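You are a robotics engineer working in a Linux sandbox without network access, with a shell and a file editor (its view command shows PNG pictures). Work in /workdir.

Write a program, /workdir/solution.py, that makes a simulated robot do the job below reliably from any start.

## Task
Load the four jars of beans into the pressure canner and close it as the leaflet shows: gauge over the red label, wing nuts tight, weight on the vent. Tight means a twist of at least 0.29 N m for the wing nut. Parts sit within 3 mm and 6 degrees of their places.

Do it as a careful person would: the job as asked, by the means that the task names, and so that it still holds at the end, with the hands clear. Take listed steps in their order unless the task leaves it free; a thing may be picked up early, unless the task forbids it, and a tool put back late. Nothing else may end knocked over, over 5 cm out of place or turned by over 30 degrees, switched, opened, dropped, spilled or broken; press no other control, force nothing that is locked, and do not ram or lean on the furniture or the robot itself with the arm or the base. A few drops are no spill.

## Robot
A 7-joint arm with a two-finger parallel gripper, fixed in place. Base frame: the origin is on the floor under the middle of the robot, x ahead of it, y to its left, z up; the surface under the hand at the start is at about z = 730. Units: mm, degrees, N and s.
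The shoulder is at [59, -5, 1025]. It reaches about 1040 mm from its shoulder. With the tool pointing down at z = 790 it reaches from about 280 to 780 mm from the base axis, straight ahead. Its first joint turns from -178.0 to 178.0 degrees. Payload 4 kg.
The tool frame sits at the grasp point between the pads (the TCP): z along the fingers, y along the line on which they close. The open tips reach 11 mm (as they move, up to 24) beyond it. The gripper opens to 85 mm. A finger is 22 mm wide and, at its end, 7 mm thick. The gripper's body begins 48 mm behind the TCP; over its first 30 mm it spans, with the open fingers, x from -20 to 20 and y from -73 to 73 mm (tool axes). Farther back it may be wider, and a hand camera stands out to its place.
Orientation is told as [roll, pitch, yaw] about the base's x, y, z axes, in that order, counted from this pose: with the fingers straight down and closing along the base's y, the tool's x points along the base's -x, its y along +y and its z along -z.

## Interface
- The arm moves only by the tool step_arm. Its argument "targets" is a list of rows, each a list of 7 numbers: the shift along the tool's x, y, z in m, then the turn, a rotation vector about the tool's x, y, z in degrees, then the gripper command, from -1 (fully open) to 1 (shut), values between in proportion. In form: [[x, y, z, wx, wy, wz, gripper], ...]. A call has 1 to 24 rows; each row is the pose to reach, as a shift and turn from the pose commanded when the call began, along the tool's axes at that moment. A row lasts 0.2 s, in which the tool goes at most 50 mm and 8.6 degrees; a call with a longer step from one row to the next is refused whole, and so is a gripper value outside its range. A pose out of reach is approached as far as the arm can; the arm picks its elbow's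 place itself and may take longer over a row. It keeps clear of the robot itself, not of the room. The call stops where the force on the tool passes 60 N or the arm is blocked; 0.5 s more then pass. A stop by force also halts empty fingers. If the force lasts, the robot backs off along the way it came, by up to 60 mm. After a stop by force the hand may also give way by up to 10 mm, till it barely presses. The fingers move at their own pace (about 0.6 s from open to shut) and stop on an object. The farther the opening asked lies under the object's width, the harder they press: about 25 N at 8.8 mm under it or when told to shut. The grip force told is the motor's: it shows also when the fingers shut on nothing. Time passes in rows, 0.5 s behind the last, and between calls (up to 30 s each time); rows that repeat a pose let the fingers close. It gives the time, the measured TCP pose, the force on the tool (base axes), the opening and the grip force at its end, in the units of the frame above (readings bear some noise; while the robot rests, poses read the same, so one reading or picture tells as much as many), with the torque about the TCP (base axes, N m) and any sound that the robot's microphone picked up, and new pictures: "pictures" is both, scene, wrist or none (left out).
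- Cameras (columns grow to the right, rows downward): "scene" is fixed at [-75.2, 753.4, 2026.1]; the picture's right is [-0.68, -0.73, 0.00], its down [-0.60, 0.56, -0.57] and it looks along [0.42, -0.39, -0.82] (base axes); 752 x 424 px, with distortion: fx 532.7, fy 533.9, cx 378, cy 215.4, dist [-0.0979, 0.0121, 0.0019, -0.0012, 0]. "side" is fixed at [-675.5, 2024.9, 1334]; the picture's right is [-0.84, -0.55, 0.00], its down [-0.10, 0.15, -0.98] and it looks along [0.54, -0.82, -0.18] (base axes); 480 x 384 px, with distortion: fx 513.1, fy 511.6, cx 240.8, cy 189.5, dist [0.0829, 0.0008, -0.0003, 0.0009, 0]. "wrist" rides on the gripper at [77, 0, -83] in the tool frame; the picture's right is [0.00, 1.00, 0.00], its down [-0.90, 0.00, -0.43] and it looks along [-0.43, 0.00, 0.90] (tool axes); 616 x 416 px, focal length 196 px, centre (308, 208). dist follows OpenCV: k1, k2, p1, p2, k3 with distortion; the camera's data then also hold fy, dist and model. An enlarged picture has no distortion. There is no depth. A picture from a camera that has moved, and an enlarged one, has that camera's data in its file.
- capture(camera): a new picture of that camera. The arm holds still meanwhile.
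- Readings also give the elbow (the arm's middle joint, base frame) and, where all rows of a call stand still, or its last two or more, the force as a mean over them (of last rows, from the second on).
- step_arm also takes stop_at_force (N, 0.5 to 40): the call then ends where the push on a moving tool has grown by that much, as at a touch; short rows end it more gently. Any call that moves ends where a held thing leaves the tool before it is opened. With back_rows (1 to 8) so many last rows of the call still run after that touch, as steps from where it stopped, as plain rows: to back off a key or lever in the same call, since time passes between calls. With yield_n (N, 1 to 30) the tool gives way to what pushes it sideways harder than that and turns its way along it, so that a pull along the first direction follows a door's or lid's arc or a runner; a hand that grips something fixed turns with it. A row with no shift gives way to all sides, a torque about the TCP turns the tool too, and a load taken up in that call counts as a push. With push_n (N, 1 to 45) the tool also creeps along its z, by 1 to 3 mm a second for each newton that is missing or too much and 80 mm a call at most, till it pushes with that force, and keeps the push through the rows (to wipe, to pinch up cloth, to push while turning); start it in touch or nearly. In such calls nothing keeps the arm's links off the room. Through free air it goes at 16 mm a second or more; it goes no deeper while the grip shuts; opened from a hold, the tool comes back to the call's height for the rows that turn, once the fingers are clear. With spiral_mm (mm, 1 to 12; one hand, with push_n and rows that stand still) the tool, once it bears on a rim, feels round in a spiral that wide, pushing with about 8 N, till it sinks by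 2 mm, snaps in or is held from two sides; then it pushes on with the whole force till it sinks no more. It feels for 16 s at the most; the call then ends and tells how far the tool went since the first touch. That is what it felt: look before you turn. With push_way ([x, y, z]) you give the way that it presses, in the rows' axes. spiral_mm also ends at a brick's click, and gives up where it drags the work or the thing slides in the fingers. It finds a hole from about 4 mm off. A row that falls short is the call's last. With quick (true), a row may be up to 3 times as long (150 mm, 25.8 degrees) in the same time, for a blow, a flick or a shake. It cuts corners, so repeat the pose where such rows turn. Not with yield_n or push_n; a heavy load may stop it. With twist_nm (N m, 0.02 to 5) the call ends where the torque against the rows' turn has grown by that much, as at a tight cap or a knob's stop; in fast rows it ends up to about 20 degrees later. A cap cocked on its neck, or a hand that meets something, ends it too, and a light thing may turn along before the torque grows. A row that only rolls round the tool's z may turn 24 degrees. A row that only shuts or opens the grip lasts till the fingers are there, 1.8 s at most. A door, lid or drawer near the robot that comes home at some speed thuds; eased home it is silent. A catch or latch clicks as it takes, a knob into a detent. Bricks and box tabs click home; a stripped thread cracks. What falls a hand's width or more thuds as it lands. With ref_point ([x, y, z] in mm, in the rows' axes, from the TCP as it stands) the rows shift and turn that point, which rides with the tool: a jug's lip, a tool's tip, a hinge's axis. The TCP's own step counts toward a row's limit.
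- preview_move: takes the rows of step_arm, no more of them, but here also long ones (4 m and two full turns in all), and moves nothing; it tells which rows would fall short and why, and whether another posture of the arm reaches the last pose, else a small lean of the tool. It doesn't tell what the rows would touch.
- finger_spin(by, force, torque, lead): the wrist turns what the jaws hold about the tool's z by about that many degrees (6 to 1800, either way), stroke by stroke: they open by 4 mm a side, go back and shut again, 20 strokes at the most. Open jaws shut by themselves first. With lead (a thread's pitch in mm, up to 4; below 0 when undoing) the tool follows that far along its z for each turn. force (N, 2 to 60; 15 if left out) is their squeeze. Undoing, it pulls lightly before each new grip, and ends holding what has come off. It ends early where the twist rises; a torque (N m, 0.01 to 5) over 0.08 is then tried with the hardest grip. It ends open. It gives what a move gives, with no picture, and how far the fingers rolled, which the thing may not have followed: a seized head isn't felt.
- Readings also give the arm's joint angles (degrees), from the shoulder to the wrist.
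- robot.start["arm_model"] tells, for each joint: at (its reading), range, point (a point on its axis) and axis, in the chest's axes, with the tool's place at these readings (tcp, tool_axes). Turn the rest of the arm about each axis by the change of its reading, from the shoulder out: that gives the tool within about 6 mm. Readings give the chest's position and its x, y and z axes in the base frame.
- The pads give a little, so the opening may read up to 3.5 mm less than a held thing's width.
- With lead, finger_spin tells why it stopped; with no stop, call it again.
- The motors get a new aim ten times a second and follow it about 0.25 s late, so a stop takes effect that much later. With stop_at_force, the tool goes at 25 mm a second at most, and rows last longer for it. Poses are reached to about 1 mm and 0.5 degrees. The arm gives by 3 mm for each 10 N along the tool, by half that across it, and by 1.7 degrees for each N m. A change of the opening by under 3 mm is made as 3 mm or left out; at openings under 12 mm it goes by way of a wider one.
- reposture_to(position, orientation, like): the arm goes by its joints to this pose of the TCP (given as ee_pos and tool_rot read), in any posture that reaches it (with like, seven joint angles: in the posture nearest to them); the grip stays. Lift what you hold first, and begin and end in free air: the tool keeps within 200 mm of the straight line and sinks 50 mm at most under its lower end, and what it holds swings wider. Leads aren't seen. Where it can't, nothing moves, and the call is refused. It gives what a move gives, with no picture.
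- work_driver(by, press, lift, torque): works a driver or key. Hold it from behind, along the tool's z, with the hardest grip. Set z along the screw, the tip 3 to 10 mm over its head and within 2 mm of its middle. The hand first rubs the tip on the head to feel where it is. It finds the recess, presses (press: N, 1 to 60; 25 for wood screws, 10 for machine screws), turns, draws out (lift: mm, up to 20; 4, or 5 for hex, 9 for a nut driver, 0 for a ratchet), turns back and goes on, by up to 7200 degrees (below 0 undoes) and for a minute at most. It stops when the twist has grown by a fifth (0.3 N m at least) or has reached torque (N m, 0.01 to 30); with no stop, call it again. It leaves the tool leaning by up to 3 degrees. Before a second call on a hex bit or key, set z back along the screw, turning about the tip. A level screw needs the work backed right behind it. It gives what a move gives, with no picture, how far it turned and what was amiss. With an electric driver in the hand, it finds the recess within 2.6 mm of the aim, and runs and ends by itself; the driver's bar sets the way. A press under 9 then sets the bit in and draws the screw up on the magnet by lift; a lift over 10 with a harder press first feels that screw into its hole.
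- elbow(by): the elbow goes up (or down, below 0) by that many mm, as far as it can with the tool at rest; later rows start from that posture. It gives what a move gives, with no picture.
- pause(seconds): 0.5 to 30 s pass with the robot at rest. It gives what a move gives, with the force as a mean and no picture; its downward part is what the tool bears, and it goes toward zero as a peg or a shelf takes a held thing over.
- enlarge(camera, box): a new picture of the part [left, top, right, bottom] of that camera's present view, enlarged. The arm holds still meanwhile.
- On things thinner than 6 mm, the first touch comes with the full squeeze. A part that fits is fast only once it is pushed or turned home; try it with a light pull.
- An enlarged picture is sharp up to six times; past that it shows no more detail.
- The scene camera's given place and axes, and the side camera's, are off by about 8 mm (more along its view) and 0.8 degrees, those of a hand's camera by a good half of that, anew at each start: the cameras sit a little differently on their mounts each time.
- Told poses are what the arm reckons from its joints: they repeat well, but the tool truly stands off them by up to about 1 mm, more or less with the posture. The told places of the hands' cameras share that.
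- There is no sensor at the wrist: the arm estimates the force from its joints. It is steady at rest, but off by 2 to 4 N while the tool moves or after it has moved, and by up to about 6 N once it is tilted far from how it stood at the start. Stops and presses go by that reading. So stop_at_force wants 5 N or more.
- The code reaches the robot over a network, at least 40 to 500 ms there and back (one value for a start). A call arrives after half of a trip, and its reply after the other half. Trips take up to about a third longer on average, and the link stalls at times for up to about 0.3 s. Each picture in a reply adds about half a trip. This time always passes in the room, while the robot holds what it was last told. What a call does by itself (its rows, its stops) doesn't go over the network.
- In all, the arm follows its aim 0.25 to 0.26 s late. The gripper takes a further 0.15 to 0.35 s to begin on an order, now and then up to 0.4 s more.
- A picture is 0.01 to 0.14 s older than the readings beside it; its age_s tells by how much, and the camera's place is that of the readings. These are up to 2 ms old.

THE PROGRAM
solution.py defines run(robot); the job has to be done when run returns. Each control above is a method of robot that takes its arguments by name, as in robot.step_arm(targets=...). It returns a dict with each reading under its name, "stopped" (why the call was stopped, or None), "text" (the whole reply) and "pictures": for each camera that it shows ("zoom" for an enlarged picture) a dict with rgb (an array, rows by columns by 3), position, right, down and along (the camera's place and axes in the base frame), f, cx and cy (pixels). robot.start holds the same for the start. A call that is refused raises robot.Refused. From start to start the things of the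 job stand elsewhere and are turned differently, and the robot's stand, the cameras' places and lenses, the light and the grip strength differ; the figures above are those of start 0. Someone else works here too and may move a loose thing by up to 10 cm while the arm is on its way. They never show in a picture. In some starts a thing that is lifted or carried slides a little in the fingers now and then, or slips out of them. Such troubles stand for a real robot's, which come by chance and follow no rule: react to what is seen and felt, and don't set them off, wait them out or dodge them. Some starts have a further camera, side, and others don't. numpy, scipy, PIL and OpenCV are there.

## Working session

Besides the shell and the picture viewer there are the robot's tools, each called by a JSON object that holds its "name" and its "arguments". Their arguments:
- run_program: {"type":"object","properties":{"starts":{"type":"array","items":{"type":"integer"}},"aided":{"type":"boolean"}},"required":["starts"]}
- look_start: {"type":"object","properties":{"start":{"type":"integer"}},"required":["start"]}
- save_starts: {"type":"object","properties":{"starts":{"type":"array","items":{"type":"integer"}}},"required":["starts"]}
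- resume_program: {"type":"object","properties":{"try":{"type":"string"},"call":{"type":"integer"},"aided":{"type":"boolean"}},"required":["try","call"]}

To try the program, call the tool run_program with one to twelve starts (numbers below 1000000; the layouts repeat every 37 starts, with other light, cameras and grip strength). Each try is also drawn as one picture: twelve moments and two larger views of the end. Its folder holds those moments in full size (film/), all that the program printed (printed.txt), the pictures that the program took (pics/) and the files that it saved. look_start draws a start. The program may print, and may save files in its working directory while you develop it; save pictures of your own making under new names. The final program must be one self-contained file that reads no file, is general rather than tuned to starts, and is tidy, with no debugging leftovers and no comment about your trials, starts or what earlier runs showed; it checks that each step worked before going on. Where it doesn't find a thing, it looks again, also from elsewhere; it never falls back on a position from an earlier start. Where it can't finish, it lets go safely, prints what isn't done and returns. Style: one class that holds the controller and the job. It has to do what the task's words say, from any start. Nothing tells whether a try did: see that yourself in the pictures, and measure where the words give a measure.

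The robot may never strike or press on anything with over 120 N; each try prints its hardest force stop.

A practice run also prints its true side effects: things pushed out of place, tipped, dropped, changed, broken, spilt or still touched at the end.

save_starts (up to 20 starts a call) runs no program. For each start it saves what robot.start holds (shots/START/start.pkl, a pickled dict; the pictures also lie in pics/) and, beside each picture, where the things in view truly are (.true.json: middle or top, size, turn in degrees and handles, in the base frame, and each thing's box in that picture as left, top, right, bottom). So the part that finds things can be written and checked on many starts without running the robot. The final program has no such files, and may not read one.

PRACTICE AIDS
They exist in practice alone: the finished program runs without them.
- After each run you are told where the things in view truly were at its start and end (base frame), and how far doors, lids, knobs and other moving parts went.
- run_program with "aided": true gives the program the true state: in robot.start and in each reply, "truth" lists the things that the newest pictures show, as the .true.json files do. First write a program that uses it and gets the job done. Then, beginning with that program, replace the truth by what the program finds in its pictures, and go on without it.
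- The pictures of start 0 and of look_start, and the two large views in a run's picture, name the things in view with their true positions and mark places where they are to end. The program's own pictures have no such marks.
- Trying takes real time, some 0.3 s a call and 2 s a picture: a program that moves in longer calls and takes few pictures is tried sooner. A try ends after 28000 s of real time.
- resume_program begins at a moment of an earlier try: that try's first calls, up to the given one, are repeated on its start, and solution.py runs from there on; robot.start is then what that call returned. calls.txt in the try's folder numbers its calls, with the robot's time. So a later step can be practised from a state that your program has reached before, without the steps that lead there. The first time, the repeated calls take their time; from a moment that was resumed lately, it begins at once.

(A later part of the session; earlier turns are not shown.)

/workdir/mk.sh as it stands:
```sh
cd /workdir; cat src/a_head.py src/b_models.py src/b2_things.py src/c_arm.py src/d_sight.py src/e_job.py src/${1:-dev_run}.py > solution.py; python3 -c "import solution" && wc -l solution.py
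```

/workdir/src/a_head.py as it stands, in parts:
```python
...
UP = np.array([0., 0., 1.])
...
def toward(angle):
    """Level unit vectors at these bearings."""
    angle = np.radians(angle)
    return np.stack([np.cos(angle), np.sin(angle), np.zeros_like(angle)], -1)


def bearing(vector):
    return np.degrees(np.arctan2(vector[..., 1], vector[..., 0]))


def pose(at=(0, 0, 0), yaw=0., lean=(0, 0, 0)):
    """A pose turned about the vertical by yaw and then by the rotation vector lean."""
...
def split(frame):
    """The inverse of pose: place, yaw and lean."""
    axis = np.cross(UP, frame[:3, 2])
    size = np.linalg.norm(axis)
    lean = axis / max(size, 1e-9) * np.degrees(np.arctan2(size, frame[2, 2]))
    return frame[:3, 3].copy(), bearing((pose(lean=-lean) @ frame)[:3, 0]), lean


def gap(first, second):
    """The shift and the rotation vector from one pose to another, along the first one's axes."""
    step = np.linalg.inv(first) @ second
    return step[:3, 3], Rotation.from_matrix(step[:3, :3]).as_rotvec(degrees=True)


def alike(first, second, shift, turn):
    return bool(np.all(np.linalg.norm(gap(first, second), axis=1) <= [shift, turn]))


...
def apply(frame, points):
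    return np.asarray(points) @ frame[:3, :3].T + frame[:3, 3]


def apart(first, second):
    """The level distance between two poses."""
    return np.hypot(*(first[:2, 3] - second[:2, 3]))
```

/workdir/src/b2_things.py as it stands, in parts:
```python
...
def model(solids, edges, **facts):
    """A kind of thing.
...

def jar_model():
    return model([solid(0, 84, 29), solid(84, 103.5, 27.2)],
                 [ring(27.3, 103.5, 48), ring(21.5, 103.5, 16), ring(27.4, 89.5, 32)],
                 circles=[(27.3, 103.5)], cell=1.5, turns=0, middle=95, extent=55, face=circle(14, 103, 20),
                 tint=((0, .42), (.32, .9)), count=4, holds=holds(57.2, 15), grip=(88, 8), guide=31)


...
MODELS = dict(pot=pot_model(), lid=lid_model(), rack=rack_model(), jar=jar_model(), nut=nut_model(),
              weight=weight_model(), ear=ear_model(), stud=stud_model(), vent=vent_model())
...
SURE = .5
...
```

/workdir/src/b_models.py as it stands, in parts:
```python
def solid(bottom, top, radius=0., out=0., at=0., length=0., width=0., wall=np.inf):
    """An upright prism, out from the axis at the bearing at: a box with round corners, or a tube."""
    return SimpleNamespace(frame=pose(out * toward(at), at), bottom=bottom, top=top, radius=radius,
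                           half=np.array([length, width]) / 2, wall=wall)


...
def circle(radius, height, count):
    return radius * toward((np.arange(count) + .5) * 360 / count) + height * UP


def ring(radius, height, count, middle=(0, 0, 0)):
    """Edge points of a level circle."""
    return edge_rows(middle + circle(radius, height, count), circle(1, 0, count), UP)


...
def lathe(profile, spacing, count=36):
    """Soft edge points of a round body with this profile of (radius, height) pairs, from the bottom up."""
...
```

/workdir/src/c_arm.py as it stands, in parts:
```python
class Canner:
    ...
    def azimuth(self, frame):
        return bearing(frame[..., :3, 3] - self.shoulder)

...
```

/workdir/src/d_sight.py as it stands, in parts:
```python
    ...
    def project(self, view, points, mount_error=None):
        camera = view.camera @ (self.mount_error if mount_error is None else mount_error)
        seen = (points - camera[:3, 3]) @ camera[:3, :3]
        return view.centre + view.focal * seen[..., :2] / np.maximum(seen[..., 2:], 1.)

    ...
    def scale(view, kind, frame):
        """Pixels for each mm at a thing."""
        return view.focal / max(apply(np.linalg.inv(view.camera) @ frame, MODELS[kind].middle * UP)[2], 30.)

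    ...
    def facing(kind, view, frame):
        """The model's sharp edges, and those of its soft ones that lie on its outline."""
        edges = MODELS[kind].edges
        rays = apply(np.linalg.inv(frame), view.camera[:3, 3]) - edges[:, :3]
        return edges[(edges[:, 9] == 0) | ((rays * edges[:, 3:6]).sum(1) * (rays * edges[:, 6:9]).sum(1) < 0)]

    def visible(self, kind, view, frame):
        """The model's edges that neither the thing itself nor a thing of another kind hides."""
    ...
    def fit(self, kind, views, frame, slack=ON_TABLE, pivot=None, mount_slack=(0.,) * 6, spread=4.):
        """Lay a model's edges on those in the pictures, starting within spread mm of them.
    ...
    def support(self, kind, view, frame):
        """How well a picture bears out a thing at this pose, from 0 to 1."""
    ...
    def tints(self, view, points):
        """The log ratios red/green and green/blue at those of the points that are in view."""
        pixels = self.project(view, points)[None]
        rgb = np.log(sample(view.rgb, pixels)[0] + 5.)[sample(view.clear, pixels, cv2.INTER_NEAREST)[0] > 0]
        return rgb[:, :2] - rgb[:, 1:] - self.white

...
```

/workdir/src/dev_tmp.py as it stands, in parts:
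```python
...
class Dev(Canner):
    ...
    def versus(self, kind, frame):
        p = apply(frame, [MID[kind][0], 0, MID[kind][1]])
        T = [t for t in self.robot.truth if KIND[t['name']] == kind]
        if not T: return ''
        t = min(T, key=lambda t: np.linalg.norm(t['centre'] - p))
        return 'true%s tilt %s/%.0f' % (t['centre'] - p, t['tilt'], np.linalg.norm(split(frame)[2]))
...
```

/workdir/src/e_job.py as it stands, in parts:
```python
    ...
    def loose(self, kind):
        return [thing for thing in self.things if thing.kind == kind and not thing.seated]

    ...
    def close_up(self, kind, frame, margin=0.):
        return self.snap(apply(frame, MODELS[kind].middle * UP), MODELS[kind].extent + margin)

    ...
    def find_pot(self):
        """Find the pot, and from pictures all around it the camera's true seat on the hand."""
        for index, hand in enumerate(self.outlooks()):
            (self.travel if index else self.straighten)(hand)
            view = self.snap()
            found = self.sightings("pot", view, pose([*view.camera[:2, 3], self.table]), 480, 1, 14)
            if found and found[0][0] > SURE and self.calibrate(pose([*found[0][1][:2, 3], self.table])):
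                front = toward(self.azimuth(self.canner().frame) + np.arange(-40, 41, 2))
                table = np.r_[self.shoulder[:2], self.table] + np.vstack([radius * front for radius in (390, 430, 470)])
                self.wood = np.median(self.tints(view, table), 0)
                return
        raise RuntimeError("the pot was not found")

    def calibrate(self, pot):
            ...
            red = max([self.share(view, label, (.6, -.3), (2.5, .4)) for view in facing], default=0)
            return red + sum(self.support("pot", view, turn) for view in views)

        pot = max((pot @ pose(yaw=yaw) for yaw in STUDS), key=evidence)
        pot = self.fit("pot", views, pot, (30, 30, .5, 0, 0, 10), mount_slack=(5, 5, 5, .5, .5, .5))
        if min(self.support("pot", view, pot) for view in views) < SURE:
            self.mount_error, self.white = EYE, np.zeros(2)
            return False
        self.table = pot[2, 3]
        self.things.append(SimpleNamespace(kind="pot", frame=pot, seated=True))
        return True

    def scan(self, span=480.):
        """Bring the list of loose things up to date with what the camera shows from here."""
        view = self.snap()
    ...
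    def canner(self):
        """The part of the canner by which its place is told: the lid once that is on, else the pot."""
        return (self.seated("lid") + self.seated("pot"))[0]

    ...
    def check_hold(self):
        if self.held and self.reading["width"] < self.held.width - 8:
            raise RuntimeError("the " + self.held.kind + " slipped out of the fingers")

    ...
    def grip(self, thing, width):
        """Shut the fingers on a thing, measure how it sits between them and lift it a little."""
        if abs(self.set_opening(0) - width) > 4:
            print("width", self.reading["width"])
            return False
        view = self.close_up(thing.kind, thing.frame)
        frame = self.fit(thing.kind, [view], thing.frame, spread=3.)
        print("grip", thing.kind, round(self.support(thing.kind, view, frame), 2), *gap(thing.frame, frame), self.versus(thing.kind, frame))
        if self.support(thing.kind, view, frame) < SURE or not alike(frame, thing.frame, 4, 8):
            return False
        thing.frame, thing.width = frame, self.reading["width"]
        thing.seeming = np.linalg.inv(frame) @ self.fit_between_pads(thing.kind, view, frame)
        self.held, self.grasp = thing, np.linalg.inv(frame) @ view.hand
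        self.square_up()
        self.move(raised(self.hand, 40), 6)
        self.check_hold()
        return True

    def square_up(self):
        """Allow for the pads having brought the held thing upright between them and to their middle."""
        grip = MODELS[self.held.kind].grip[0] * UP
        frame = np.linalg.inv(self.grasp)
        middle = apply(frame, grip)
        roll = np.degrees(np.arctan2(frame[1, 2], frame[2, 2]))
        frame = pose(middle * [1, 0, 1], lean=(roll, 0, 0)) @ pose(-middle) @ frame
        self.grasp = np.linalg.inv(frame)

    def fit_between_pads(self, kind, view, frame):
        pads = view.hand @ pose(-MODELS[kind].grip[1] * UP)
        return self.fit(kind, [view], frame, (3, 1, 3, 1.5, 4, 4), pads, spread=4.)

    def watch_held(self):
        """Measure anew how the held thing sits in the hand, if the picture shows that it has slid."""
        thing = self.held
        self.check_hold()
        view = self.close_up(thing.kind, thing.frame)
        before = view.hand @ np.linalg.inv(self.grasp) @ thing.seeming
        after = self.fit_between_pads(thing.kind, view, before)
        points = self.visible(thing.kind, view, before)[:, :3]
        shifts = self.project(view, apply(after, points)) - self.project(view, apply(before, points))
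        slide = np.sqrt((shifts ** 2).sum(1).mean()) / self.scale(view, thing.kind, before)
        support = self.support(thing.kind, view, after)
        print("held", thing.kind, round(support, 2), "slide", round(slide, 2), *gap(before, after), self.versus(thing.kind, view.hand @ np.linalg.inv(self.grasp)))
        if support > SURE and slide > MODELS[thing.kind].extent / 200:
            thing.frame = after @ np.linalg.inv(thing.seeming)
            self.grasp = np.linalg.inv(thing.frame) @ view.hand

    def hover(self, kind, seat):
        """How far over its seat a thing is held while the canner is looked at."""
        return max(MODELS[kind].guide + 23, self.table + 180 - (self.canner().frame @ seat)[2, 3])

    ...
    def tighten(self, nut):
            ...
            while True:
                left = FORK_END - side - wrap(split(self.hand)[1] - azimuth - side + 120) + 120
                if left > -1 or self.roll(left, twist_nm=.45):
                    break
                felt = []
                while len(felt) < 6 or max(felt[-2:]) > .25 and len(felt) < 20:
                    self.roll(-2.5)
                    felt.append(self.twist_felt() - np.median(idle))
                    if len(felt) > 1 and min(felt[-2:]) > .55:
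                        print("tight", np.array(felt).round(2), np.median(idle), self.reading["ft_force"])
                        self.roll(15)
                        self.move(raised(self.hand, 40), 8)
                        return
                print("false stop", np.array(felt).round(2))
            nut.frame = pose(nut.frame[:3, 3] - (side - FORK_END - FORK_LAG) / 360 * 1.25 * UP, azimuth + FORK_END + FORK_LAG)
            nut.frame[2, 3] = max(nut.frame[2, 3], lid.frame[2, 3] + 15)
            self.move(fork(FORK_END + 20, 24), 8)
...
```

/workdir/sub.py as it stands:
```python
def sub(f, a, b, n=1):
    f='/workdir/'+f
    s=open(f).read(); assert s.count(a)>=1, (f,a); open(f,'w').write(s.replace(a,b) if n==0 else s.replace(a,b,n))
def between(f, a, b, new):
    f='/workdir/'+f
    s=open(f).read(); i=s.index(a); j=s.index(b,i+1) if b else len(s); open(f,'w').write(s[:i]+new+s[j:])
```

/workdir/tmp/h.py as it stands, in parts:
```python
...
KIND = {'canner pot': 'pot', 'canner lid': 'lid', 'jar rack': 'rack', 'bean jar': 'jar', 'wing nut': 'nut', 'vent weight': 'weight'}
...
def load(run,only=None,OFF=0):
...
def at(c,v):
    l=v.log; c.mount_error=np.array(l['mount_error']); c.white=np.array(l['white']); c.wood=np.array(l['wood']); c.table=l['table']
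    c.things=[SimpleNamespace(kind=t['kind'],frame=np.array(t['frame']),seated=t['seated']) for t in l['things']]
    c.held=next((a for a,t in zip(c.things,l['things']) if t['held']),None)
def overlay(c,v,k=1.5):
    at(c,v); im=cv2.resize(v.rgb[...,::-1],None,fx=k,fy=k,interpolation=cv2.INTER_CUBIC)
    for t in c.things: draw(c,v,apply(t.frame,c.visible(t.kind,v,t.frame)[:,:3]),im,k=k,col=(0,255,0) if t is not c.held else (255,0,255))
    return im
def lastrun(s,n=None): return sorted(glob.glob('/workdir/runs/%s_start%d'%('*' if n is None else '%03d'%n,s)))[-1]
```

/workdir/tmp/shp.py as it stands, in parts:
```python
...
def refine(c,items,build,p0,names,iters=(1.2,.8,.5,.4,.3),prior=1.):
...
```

View /workdir/tmp/a.png

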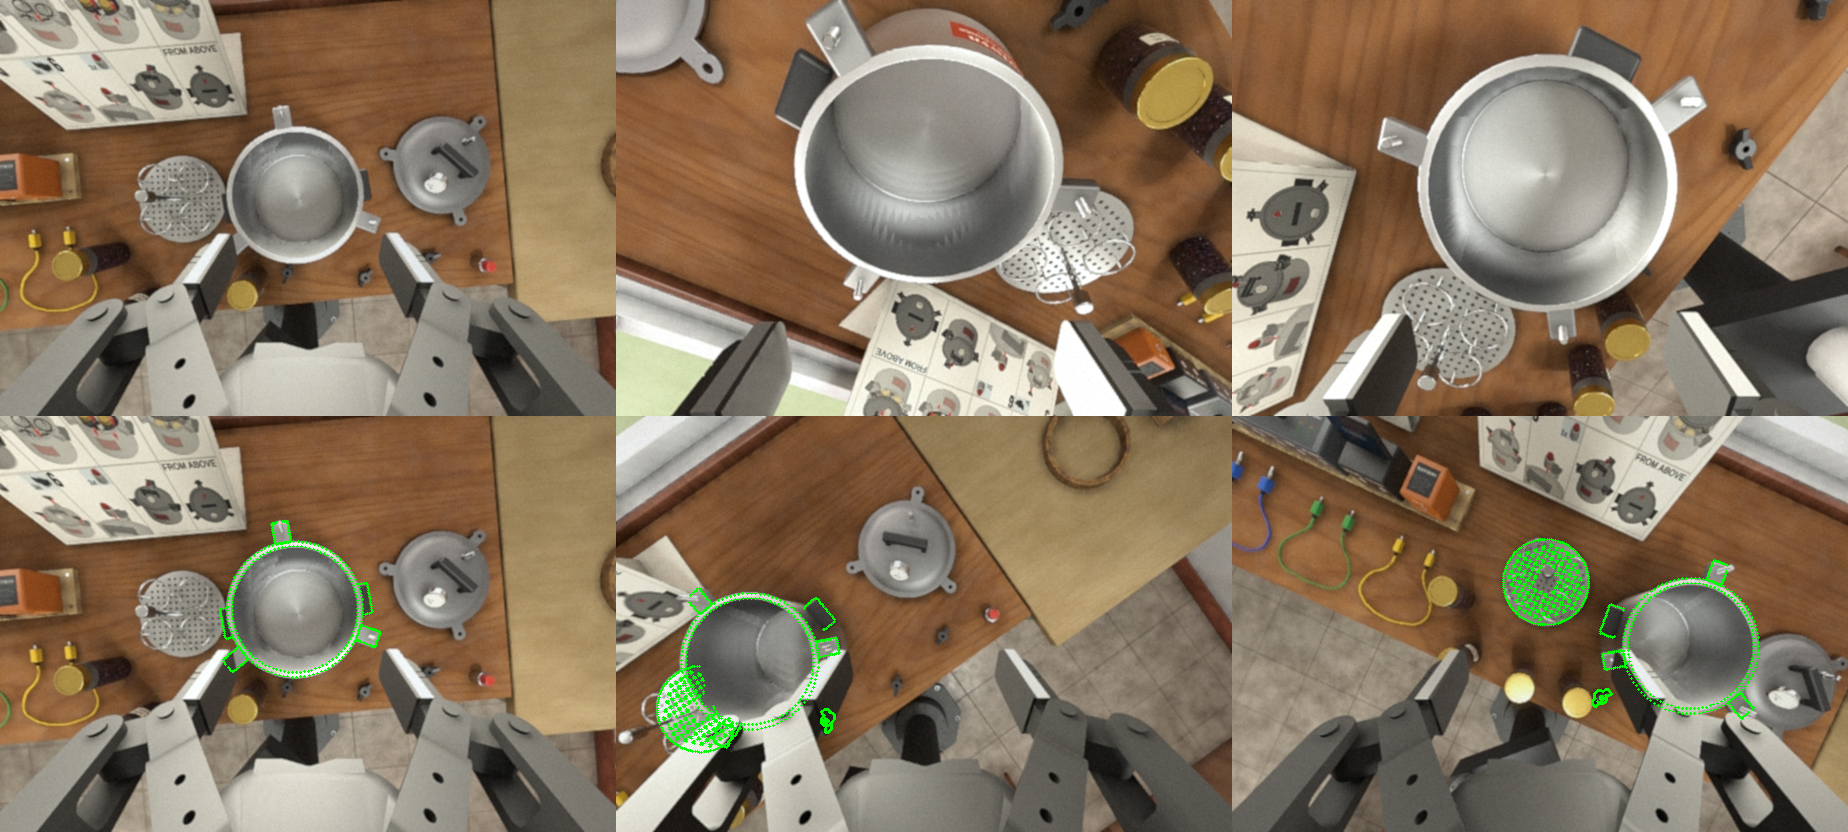

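```bash
cd /workdir/tmp && cat > t8.py <<'E'
from h import *
c,V,T=load(lastrun(0,26),lambda l:l['call'] in (131,133,198,200,206,215))
ims=[overlay(c,v,1) for v in V]
cv2.imwrite('a.png',np.vstack([np.hstack(ims[:3]),np.hstack(ims[3:])]))
E
python3 t8.py
```

```text
(no output)
```

View /workdir/tmp/a.png

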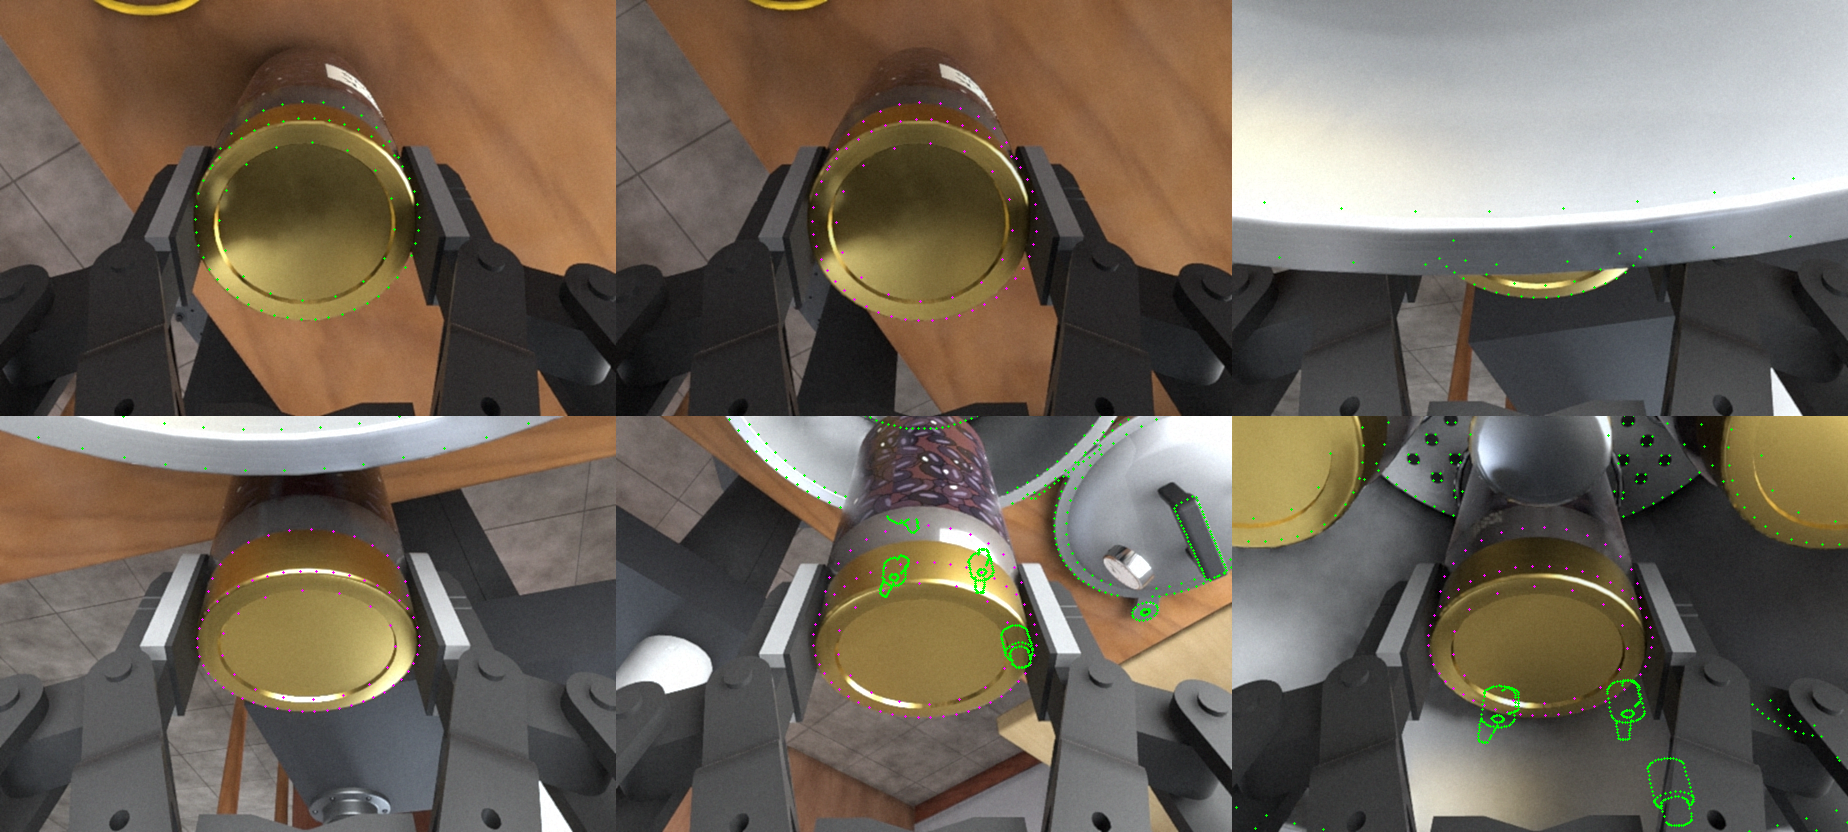

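```bash
cd /workdir/tmp && cat > t9.py <<'E'
from h import *
ims=[]
for s,n in ((0,26),(5,26),(3,26)):
    c,V,T=load(lastrun(s,n),lambda l:l['call']<60 and 'confirm' in l['tag'])
    at(c,V[-1]); J=[t.frame for t in c.things if t.kind=='jar']
    for v in V:
        for F in J:
            u=c.project(v,apply(F,[0,0,95])); 
            if np.linalg.norm(u-[308,208])<40:
                r=v.camera[:3,3]-apply(F,[0,0,52]); sl=np.degrees(np.arctan2(np.hypot(*r[:2]),r[2])); b=bearing(r)
                # rectify onto the vertical plane through the axis facing the camera
                X,Z=np.meshgrid(np.arange(-36,36,.2),np.arange(125,-30,-.2))
                uv=c.project(v,F[:3,3]+X[...,None]*toward(b+90)+Z[...,None]*UP).astype(np.float32)
                im=cv2.remap(v.rgb[...,::-1],uv[...,0],uv[...,1],cv2.INTER_CUBIC); cv2.putText(im,'%d'%sl,(5,20),0,.7,(0,255,0))
                for x in (-29,-27,27,29): 
                    for z in range(0,110,10): cv2.circle(im,(int((x+36)/.2),int((125-z)/.2)),1,(0,255,0),-1)
                ims.append((sl,im))
ims=[i for s,i in sorted(ims,key=lambda a:-a[0])][:5]
cv2.imwrite('a.png',np.hstack(ims))
E
python3 t9.py
```

```text
(no output)
```

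View /workdir/tmp/a.png

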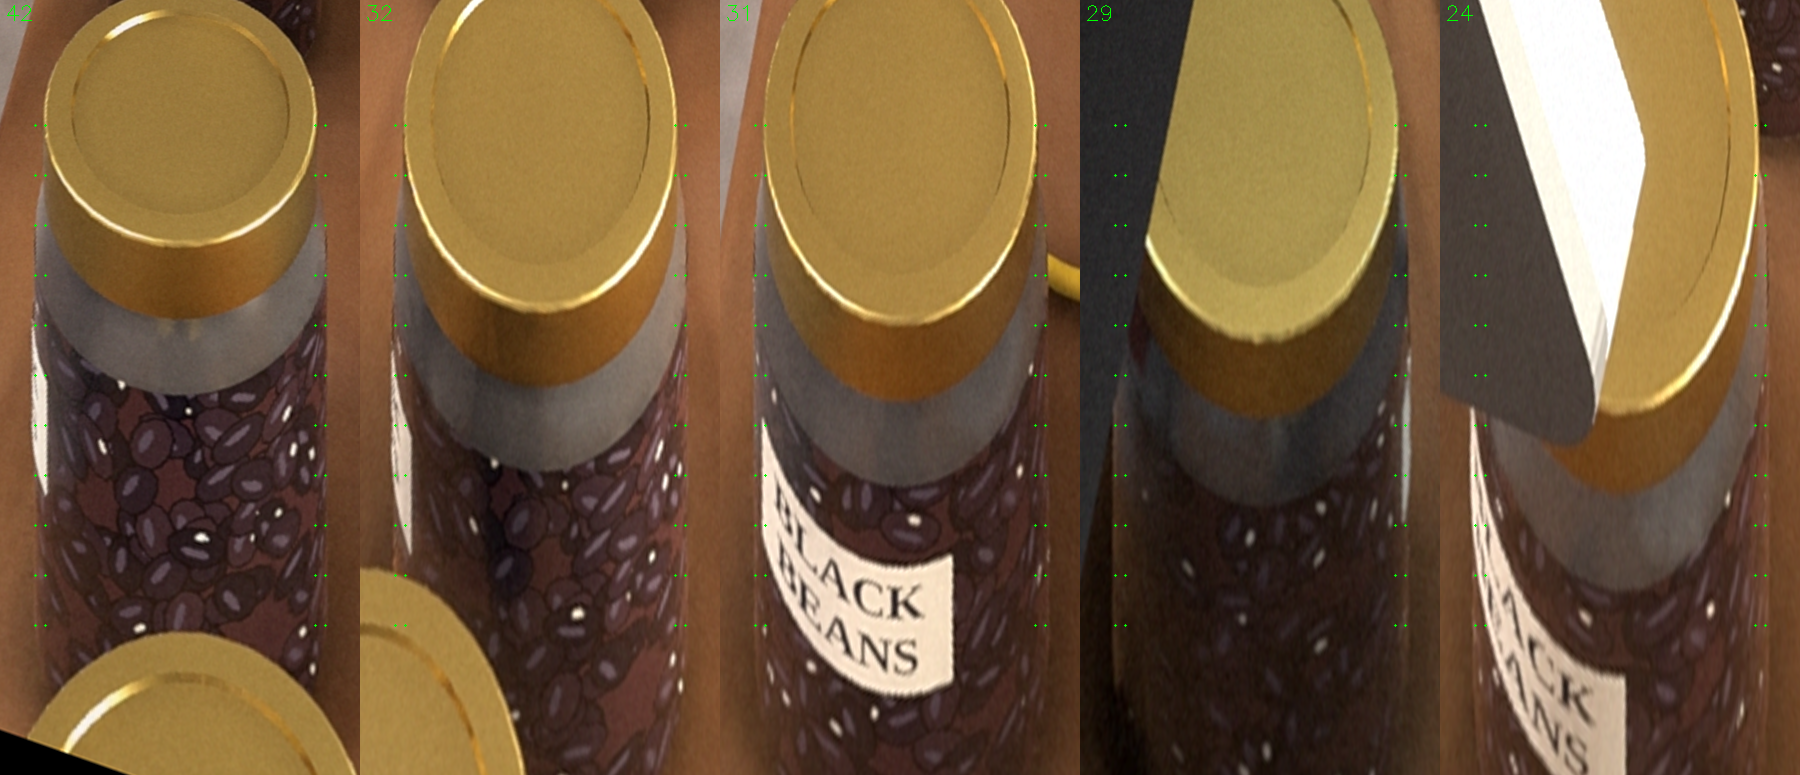

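```bash
cd /workdir/tmp && cat > shp4.py <<'E'
from shp import *
items=[]
for s,n in ((0,26),(5,26),(3,26)):
    c,V,T=load(lastrun(s,n),lambda l:l['call']<225 and ('confirm' in l['tag'] and 'bring' not in l['tag'].split()[:3] or 'grip' in l['tag']))
    for v in V:
        at(c,v)
        for F in [t.frame for t in c.loose('jar')]:
            u=c.project(v,apply(F,[0,0,95]))
            if np.linalg.norm(u-[308,208])<30:
                F=c.fit('jar',[v],F)
                if c.support('jar',v,F)>.75: items.append((v,F))
print(len(items))
def jar(p):
    R,b,z1,r,z2,T,ch,g=p
    return [solid(2,82,R-.4),solid(82,T-.6,r-.5)],[lathe([(0,0),(R-b,0),(R,b),(R,80)],4.1),ring(R,z1,48),ring(r,z2,48),lathe([(r,z2),(r,T-ch),(r-ch,T),(0,T)],30),ring(r-ch/2,T-ch/2,48),ring(g,T-.3,24)]
ims=refine(c,items,jar,[29.03,3.03,77.03,27.13,89.03,103.93,1.03,21.53],'R b z1 r z2 T ch g'.split(),iters=(2,1.5,1,.7,.5,.4),prior=2)
E
python3 shp4.py
```

```text
15
R=29.25(0.05) b=3.69(0.51) z1=77.41(0.23) r=27.17(0.04) z2=89.30(0.20) T=103.55(0.17) ch=-0.07(0.03) g=21.38(0.04) res [0.16 0.21 0.17 0.21 0.19 0.27 0.18 0.18 0.26 0.17 0.28 0.22 0.17 0.27 0.17]
  shifts [ 0.02 -0.04  0.  ]
```

```bash
cd /workdir && cat > /tmp/p3.py <<'E'
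import sys; sys.path.insert(0,'/workdir')
from sub import *
f='src/b2_things.py'
between(f,'def jar_model():','                 circles=[(27.3','''def jar_model():
    edges = [lathe([(0, 0), (25.6, 0), (29.2, 3.6), (29.2, 80)], 5), ring(29.2, 77.4, 48), ring(27.2, 89.3, 48),
             ring(27.2, 103.5, 48), ring(21.4, 103.3, 24)]
    return model([solid(2, 82, 28.8), solid(82, 103.2, 26.9)], edges,
''')
f='src/e_job.py'
between(f,'''                front = toward(self.azimuth(self.canner().frame)''','''                return
        raise RuntimeError("the pot''','')
sub(f,'''        self.table = pot[2, 3]
''','''        self.table = pot[2, 3]
        fan = np.vstack([radius * toward(np.arange(-90., 91, 6)) for radius in (150, 180, 210)])
        self.wood = np.median(np.vstack([
            self.tints(view, apply(pose(pot[:3, 3], bearing(view.camera[:3, 3] - pot[:3, 3])), fan))
            for view in views]), 0)
''')
between(f,'    def square_up(self):','    def fit_between_pads','''    def square_up(self):
        """Allow for the pads bringing the held thing upright between them."""
        frame = np.linalg.inv(self.grasp)
        middle = apply(frame, MODELS[self.held.kind].grip[0] * UP)
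        roll = np.degrees(np.arctan2(frame[1, 2], frame[2, 2]))
        self.grasp = np.linalg.inv(pose(middle, lean=(roll, 0, 0)) @ pose(-middle) @ frame)

''')
E
python3 /tmp/p3.py; cd tmp; cat > t6.py <<'E'
from h import *
import sys
kind=sys.argv[1]; name=[k for k in KIND if KIND[k]==kind][0]
for run in sys.argv[2:]:
  n,s=map(int,run.split(':'))
  c,V,T=load(lastrun(s,n),lambda l:'grip' in l['tag'] or 'watch_held' in l['tag'])
  for v in V:
    at(c,v)
    if 'grip' in v.tag:
        t=min([t for t in c.things if not t.seated],key=lambda t:apart(t.frame,v.hand))
        if t.kind!=kind: continue
        F=c.fit(kind,[v],t.frame,spread=3.)
        G=c.fit_between_pads(kind,v,F); print('grip',round(c.support(kind,v,F),2),round(len(c.visible(kind,v,F))/len(c.facing(kind,v,F)),2),*gap(F,G)); grasp=np.linalg.inv(F)@v.hand; g0=grasp
    elif c.held.kind==kind:
        P=v.hand@np.linalg.inv(grasp); G=c.fit_between_pads(kind,v,P); pts=c.visible(kind,v,P)[:,:3]
        d=np.sqrt(((c.project(v,apply(G,pts))-c.project(v,apply(P,pts)))**2).sum(1).mean())/c.scale(v,kind,P)
        pads=v.hand@pose(-MODELS[kind].grip[1]*UP)
        print('  ',v.log['call'],round(c.support(kind,v,G),2),round(d,2),*gap(pads,G@np.linalg.inv(P)@pads),'bottom',(G[:3,3]-P[:3,3])@v.hand[:3,:3])
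E
python3 t6.py jar 26:0 26:5
```

```text
grip 0.77 0.74 [-1.01 -0.03 -0.06] [ 0.02  0.57 -0.59]
   102 0.73 0.17 [-0.04 -0.03  0.03] [-0.21  0.1  -0.22] bottom [-0.18 -0.27  0.06]
   107 0.73 0.28 [-0.12  0.05 -0.13] [0.33 0.37 0.28] bottom [-0.67  0.45 -0.  ]
   112 0.74 0.5 [ 0.17 -0.    0.02] [0.11 0.07 1.22] bottom [ 0.06 -0.22  0.04]
   116 0.68 0.26 [ 0.09 -0.09 -0.06] [ 0.21  0.55 -0.21] bottom [-0.73  0.3   0.13]
grip 0.73 0.74 [-0.26 -0.24 -0.35] [-0.07  0.11 -0.91]
   133 0.75 0.17 [-0.13 -0.02 -0.18] [-0.15  0.14  0.46] bottom [-0.34 -0.39 -0.13]
   141 0.8 0.28 [-0.18 -0.   -0.22] [-0.1   0.14 -0.64] bottom [-0.37  0.07 -0.18]
   146 0.8 0.6 [-0.06 -0.08 -0.14] [-0.45 -0.02 -1.21] bottom [-0.   -0.35 -0.16]
   150 0.77 0.38 [-0.12 -0.09 -0.08] [ 0.07  0.33 -0.86] bottom [-0.6   0.3   0.04]
grip 0.77 0.75 [ 1.56 -0.13  0.72] [-0.3  -0.73 -2.38]
   168 0.79 0.4 [ 0.14 -0.    0.2 ] [-0.38  0.91  0.49] bottom [-1.26 -0.49  0.02]
   174 0.76 0.84 [ 0.26 -0.09  0.36] [-0.29 -0.52 -1.68] bottom [ 1.07 -0.88  0.47]
   179 0.76 0.62 [ 0.47 -0.1   0.63] [-0.57 -0.5  -0.84] bottom [ 1.25 -1.14  0.73]
   183 0.77 1.4 [ 0.02 -0.15  0.79] [-0.58 -1.78 -2.25] bottom [ 2.74 -1.55  1.19]
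grip 0.37 0.15 [ 0.28 -0.97  2.19] [ 0.17  3.33 -0.51]
   200 0.78 0.43 [0.44 0.16 0.28] [-0.29 -0.16  0.81] bottom [ 0.69 -0.13  0.31]
   206 0.76 0.72 [0.52 0.08 0.33] [-0.22 -0.64 -1.42] bottom [ 1.49 -0.54  0.46]
   211 0.8 0.57 [0.69 0.08 0.48] [-0.2  -1.01 -0.44] bottom [ 2.23 -0.31  0.69]
   215 0.79 0.85 [1.43 0.25 0.98] [-0.47  1.09 -0.26] bottom [-0.24 -0.52  0.79]
grip 0.75 0.74 [-0.02  0.05  0.02] [ 0.01 -0.01  1.  ]
   97 0.79 0.13 [ 0.06 -0.01  0.  ] [-0.09  0.1   0.32] bottom [-0.09 -0.21  0.02]
   102 0.77 0.45 [ 0.01  0.03 -0.09] [-0.05 -0.03  1.06] bottom [ 0.05 -0.28 -0.1 ]
   107 0.73 0.13 [ 0.08 -0.07 -0.04] [-0.09  0.11  0.09] bottom [-0.09 -0.22 -0.02]
   111 0.77 0.13 [ 0.05 -0.04  0.1 ] [-0.28  0.11 -0.04] bottom [-0.11 -0.46  0.12]
grip 0.79 0.74 [-0.1  -0.06 -0.24] [ 0.03  0.03 -0.63]
   131 0.8 0.96 [-0.36 -0.02 -0.42] [-0.7   0.57 -1.66] bottom [-1.24 -0.73 -0.29]
   137 0.74 0.14 [-0.16 -0.03 -0.3 ] [ 0.14 -0.02  0.08] bottom [-0.12  0.18 -0.31]
   142 0.79 0.36 [-0.02 -0.06 -0.23] [-0.1  -0.09 -0.67] bottom [ 0.13 -0.07 -0.25]
   146 0.7 0.5 [-0.06  0.05 -0.13] [ 0.13 -0.2   1.02] bottom [ 0.23  0.03 -0.17]
grip 0.8 0.75 [-1.24 -1.41 -0.43] [-0.7   0.74  0.18]
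   164 0.82 1.05 [-0.32  0.05 -0.54] [0.18 0.96 1.9 ] bottom [-1.79  0.68 -0.72]
   170 0.75 0.31 [-0.12 -0.09 -0.35] [ 0.15 -0.44  0.39] bottom [ 0.54  0.22 -0.26]
   175 0.74 0.39 [-0.03 -0.06 -0.19] [ 0.16 -0.49 -0.73] bottom [ 0.71  0.03 -0.08]
   179 0.74 0.72 [-0.37 -0.05 -0.13] [-0.02 -0.76 -1.21] bottom [ 0.77 -0.34  0.03]
grip 0.76 0.76 [-0.3  -0.52  0.05] [-0.38  0.22 -0.99]
   198 0.79 0.28 [ 0.14 -0.01  0.22] [-0.17  0.27  0.64] bottom [-0.28 -0.15  0.17]
   203 0.83 0.24 [ 0.18 -0.03  0.2 ] [-0.3  -0.34  0.02] bottom [ 0.71 -0.49  0.27]
   208 0.82 0.27 [ 0.16 -0.02  0.16] [-0.22 -0.39 -0.24] bottom [ 0.77 -0.41  0.24]
   212 0.76 0.48 [0.28 0.03 0.46] [-0.13 -0.52  0.87] bottom [1.07 0.01 0.56]
```

```bash
cd /workdir && cat > /tmp/p4.py <<'E'
import sys; sys.path.insert(0,'/workdir')
from sub import *
f='src/e_job.py'
sub(f,'''        thing.seeming = np.linalg.inv(frame) @ self.fit_between_pads(thing.kind, view, frame)
''','')
between(f,'    def fit_between_pads','    def hover','''    def watch_held(self):
        """Measure anew how the held thing sits in the hand, if the picture shows that it has slid."""
        self.check_hold()
        kind, shape = self.held.kind, MODELS[self.held.kind]
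        view = self.close_up(kind, self.held.frame)
        before, pads = view.hand @ np.linalg.inv(self.grasp), view.hand @ pose(-shape.grip[1] * UP)
        after = self.fit(kind, [view], before, (3, 1, 3, 1.5, 4, 4 * bool(shape.turns)), pads)
        points = self.facing(kind, view, before)[:, :3]
        shifts = self.project(view, apply(after, points)) - self.project(view, apply(before, points))
        slide = np.sqrt((shifts ** 2).sum(1).mean()) / self.scale(view, kind, before)
        support = self.support(kind, view, after)
        print("held", kind, round(support, 2), "slide", round(slide, 2), *gap(pads, after @ np.linalg.inv(before) @ pads), self.versus(kind, after if support > SURE and slide > .35 else before))
        if support > SURE and slide > .35:
            self.held.frame, self.grasp = after, np.linalg.inv(after) @ view.hand

''')
sub(f,'''        if self.support(thing.kind, view, frame) < SURE or not alike(frame, thing.frame, 4, 8):
            return False
''','''        if self.support(thing.kind, view, frame) < SURE:
            frame = thing.frame
''')
sub(f,'''if len(felt) > 1 and min(felt[-2:]) > .55:''','''if felt[-1] > .7 or sum(twist > .55 for twist in felt) > 1:''')
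E
python3 /tmp/p4.py; sh mk.sh; cat > rep.py <<'E'
"summary of dev runs: rep.py RUN"
import sys,glob,re
for d in sorted(glob.glob('/workdir/runs/%s_*'%sys.argv[1]),key=lambda d:int(d.split('start')[1])):
    try: L=open(d+'/dev.txt').read().split('\n')
    except: print(d,'no dev'); continue
    print('==',d.split('/')[-1],L[-2][:150],'| strokes',sum(' stroke ' in l for l in L),'| seats',''.join(l.split()[3] for l in L if l[5:10]=='seat '))
    for l in L[:-2]:
        w=l.split()
        if len(w)<2: continue
        odd=w[1] in ('width','fork','false','SOUND','Traceback') or 'not seen' in l or (w[1]=='STOP' and 'held thing left' not in l) or (w[1]=='held' and (float(w[3])<.5 or float(w[5])>1.2)) or (w[1]=='grip' and float(w[3])<.5) or (w[1]=='stroke' and float(w[3])<.55) or (w[1]=='placed' and 'None' in l) or w[1].isupper() and w[1]!='STOP'
        if odd: print(l[:170])
E
```

```text
1209 solution.py
```

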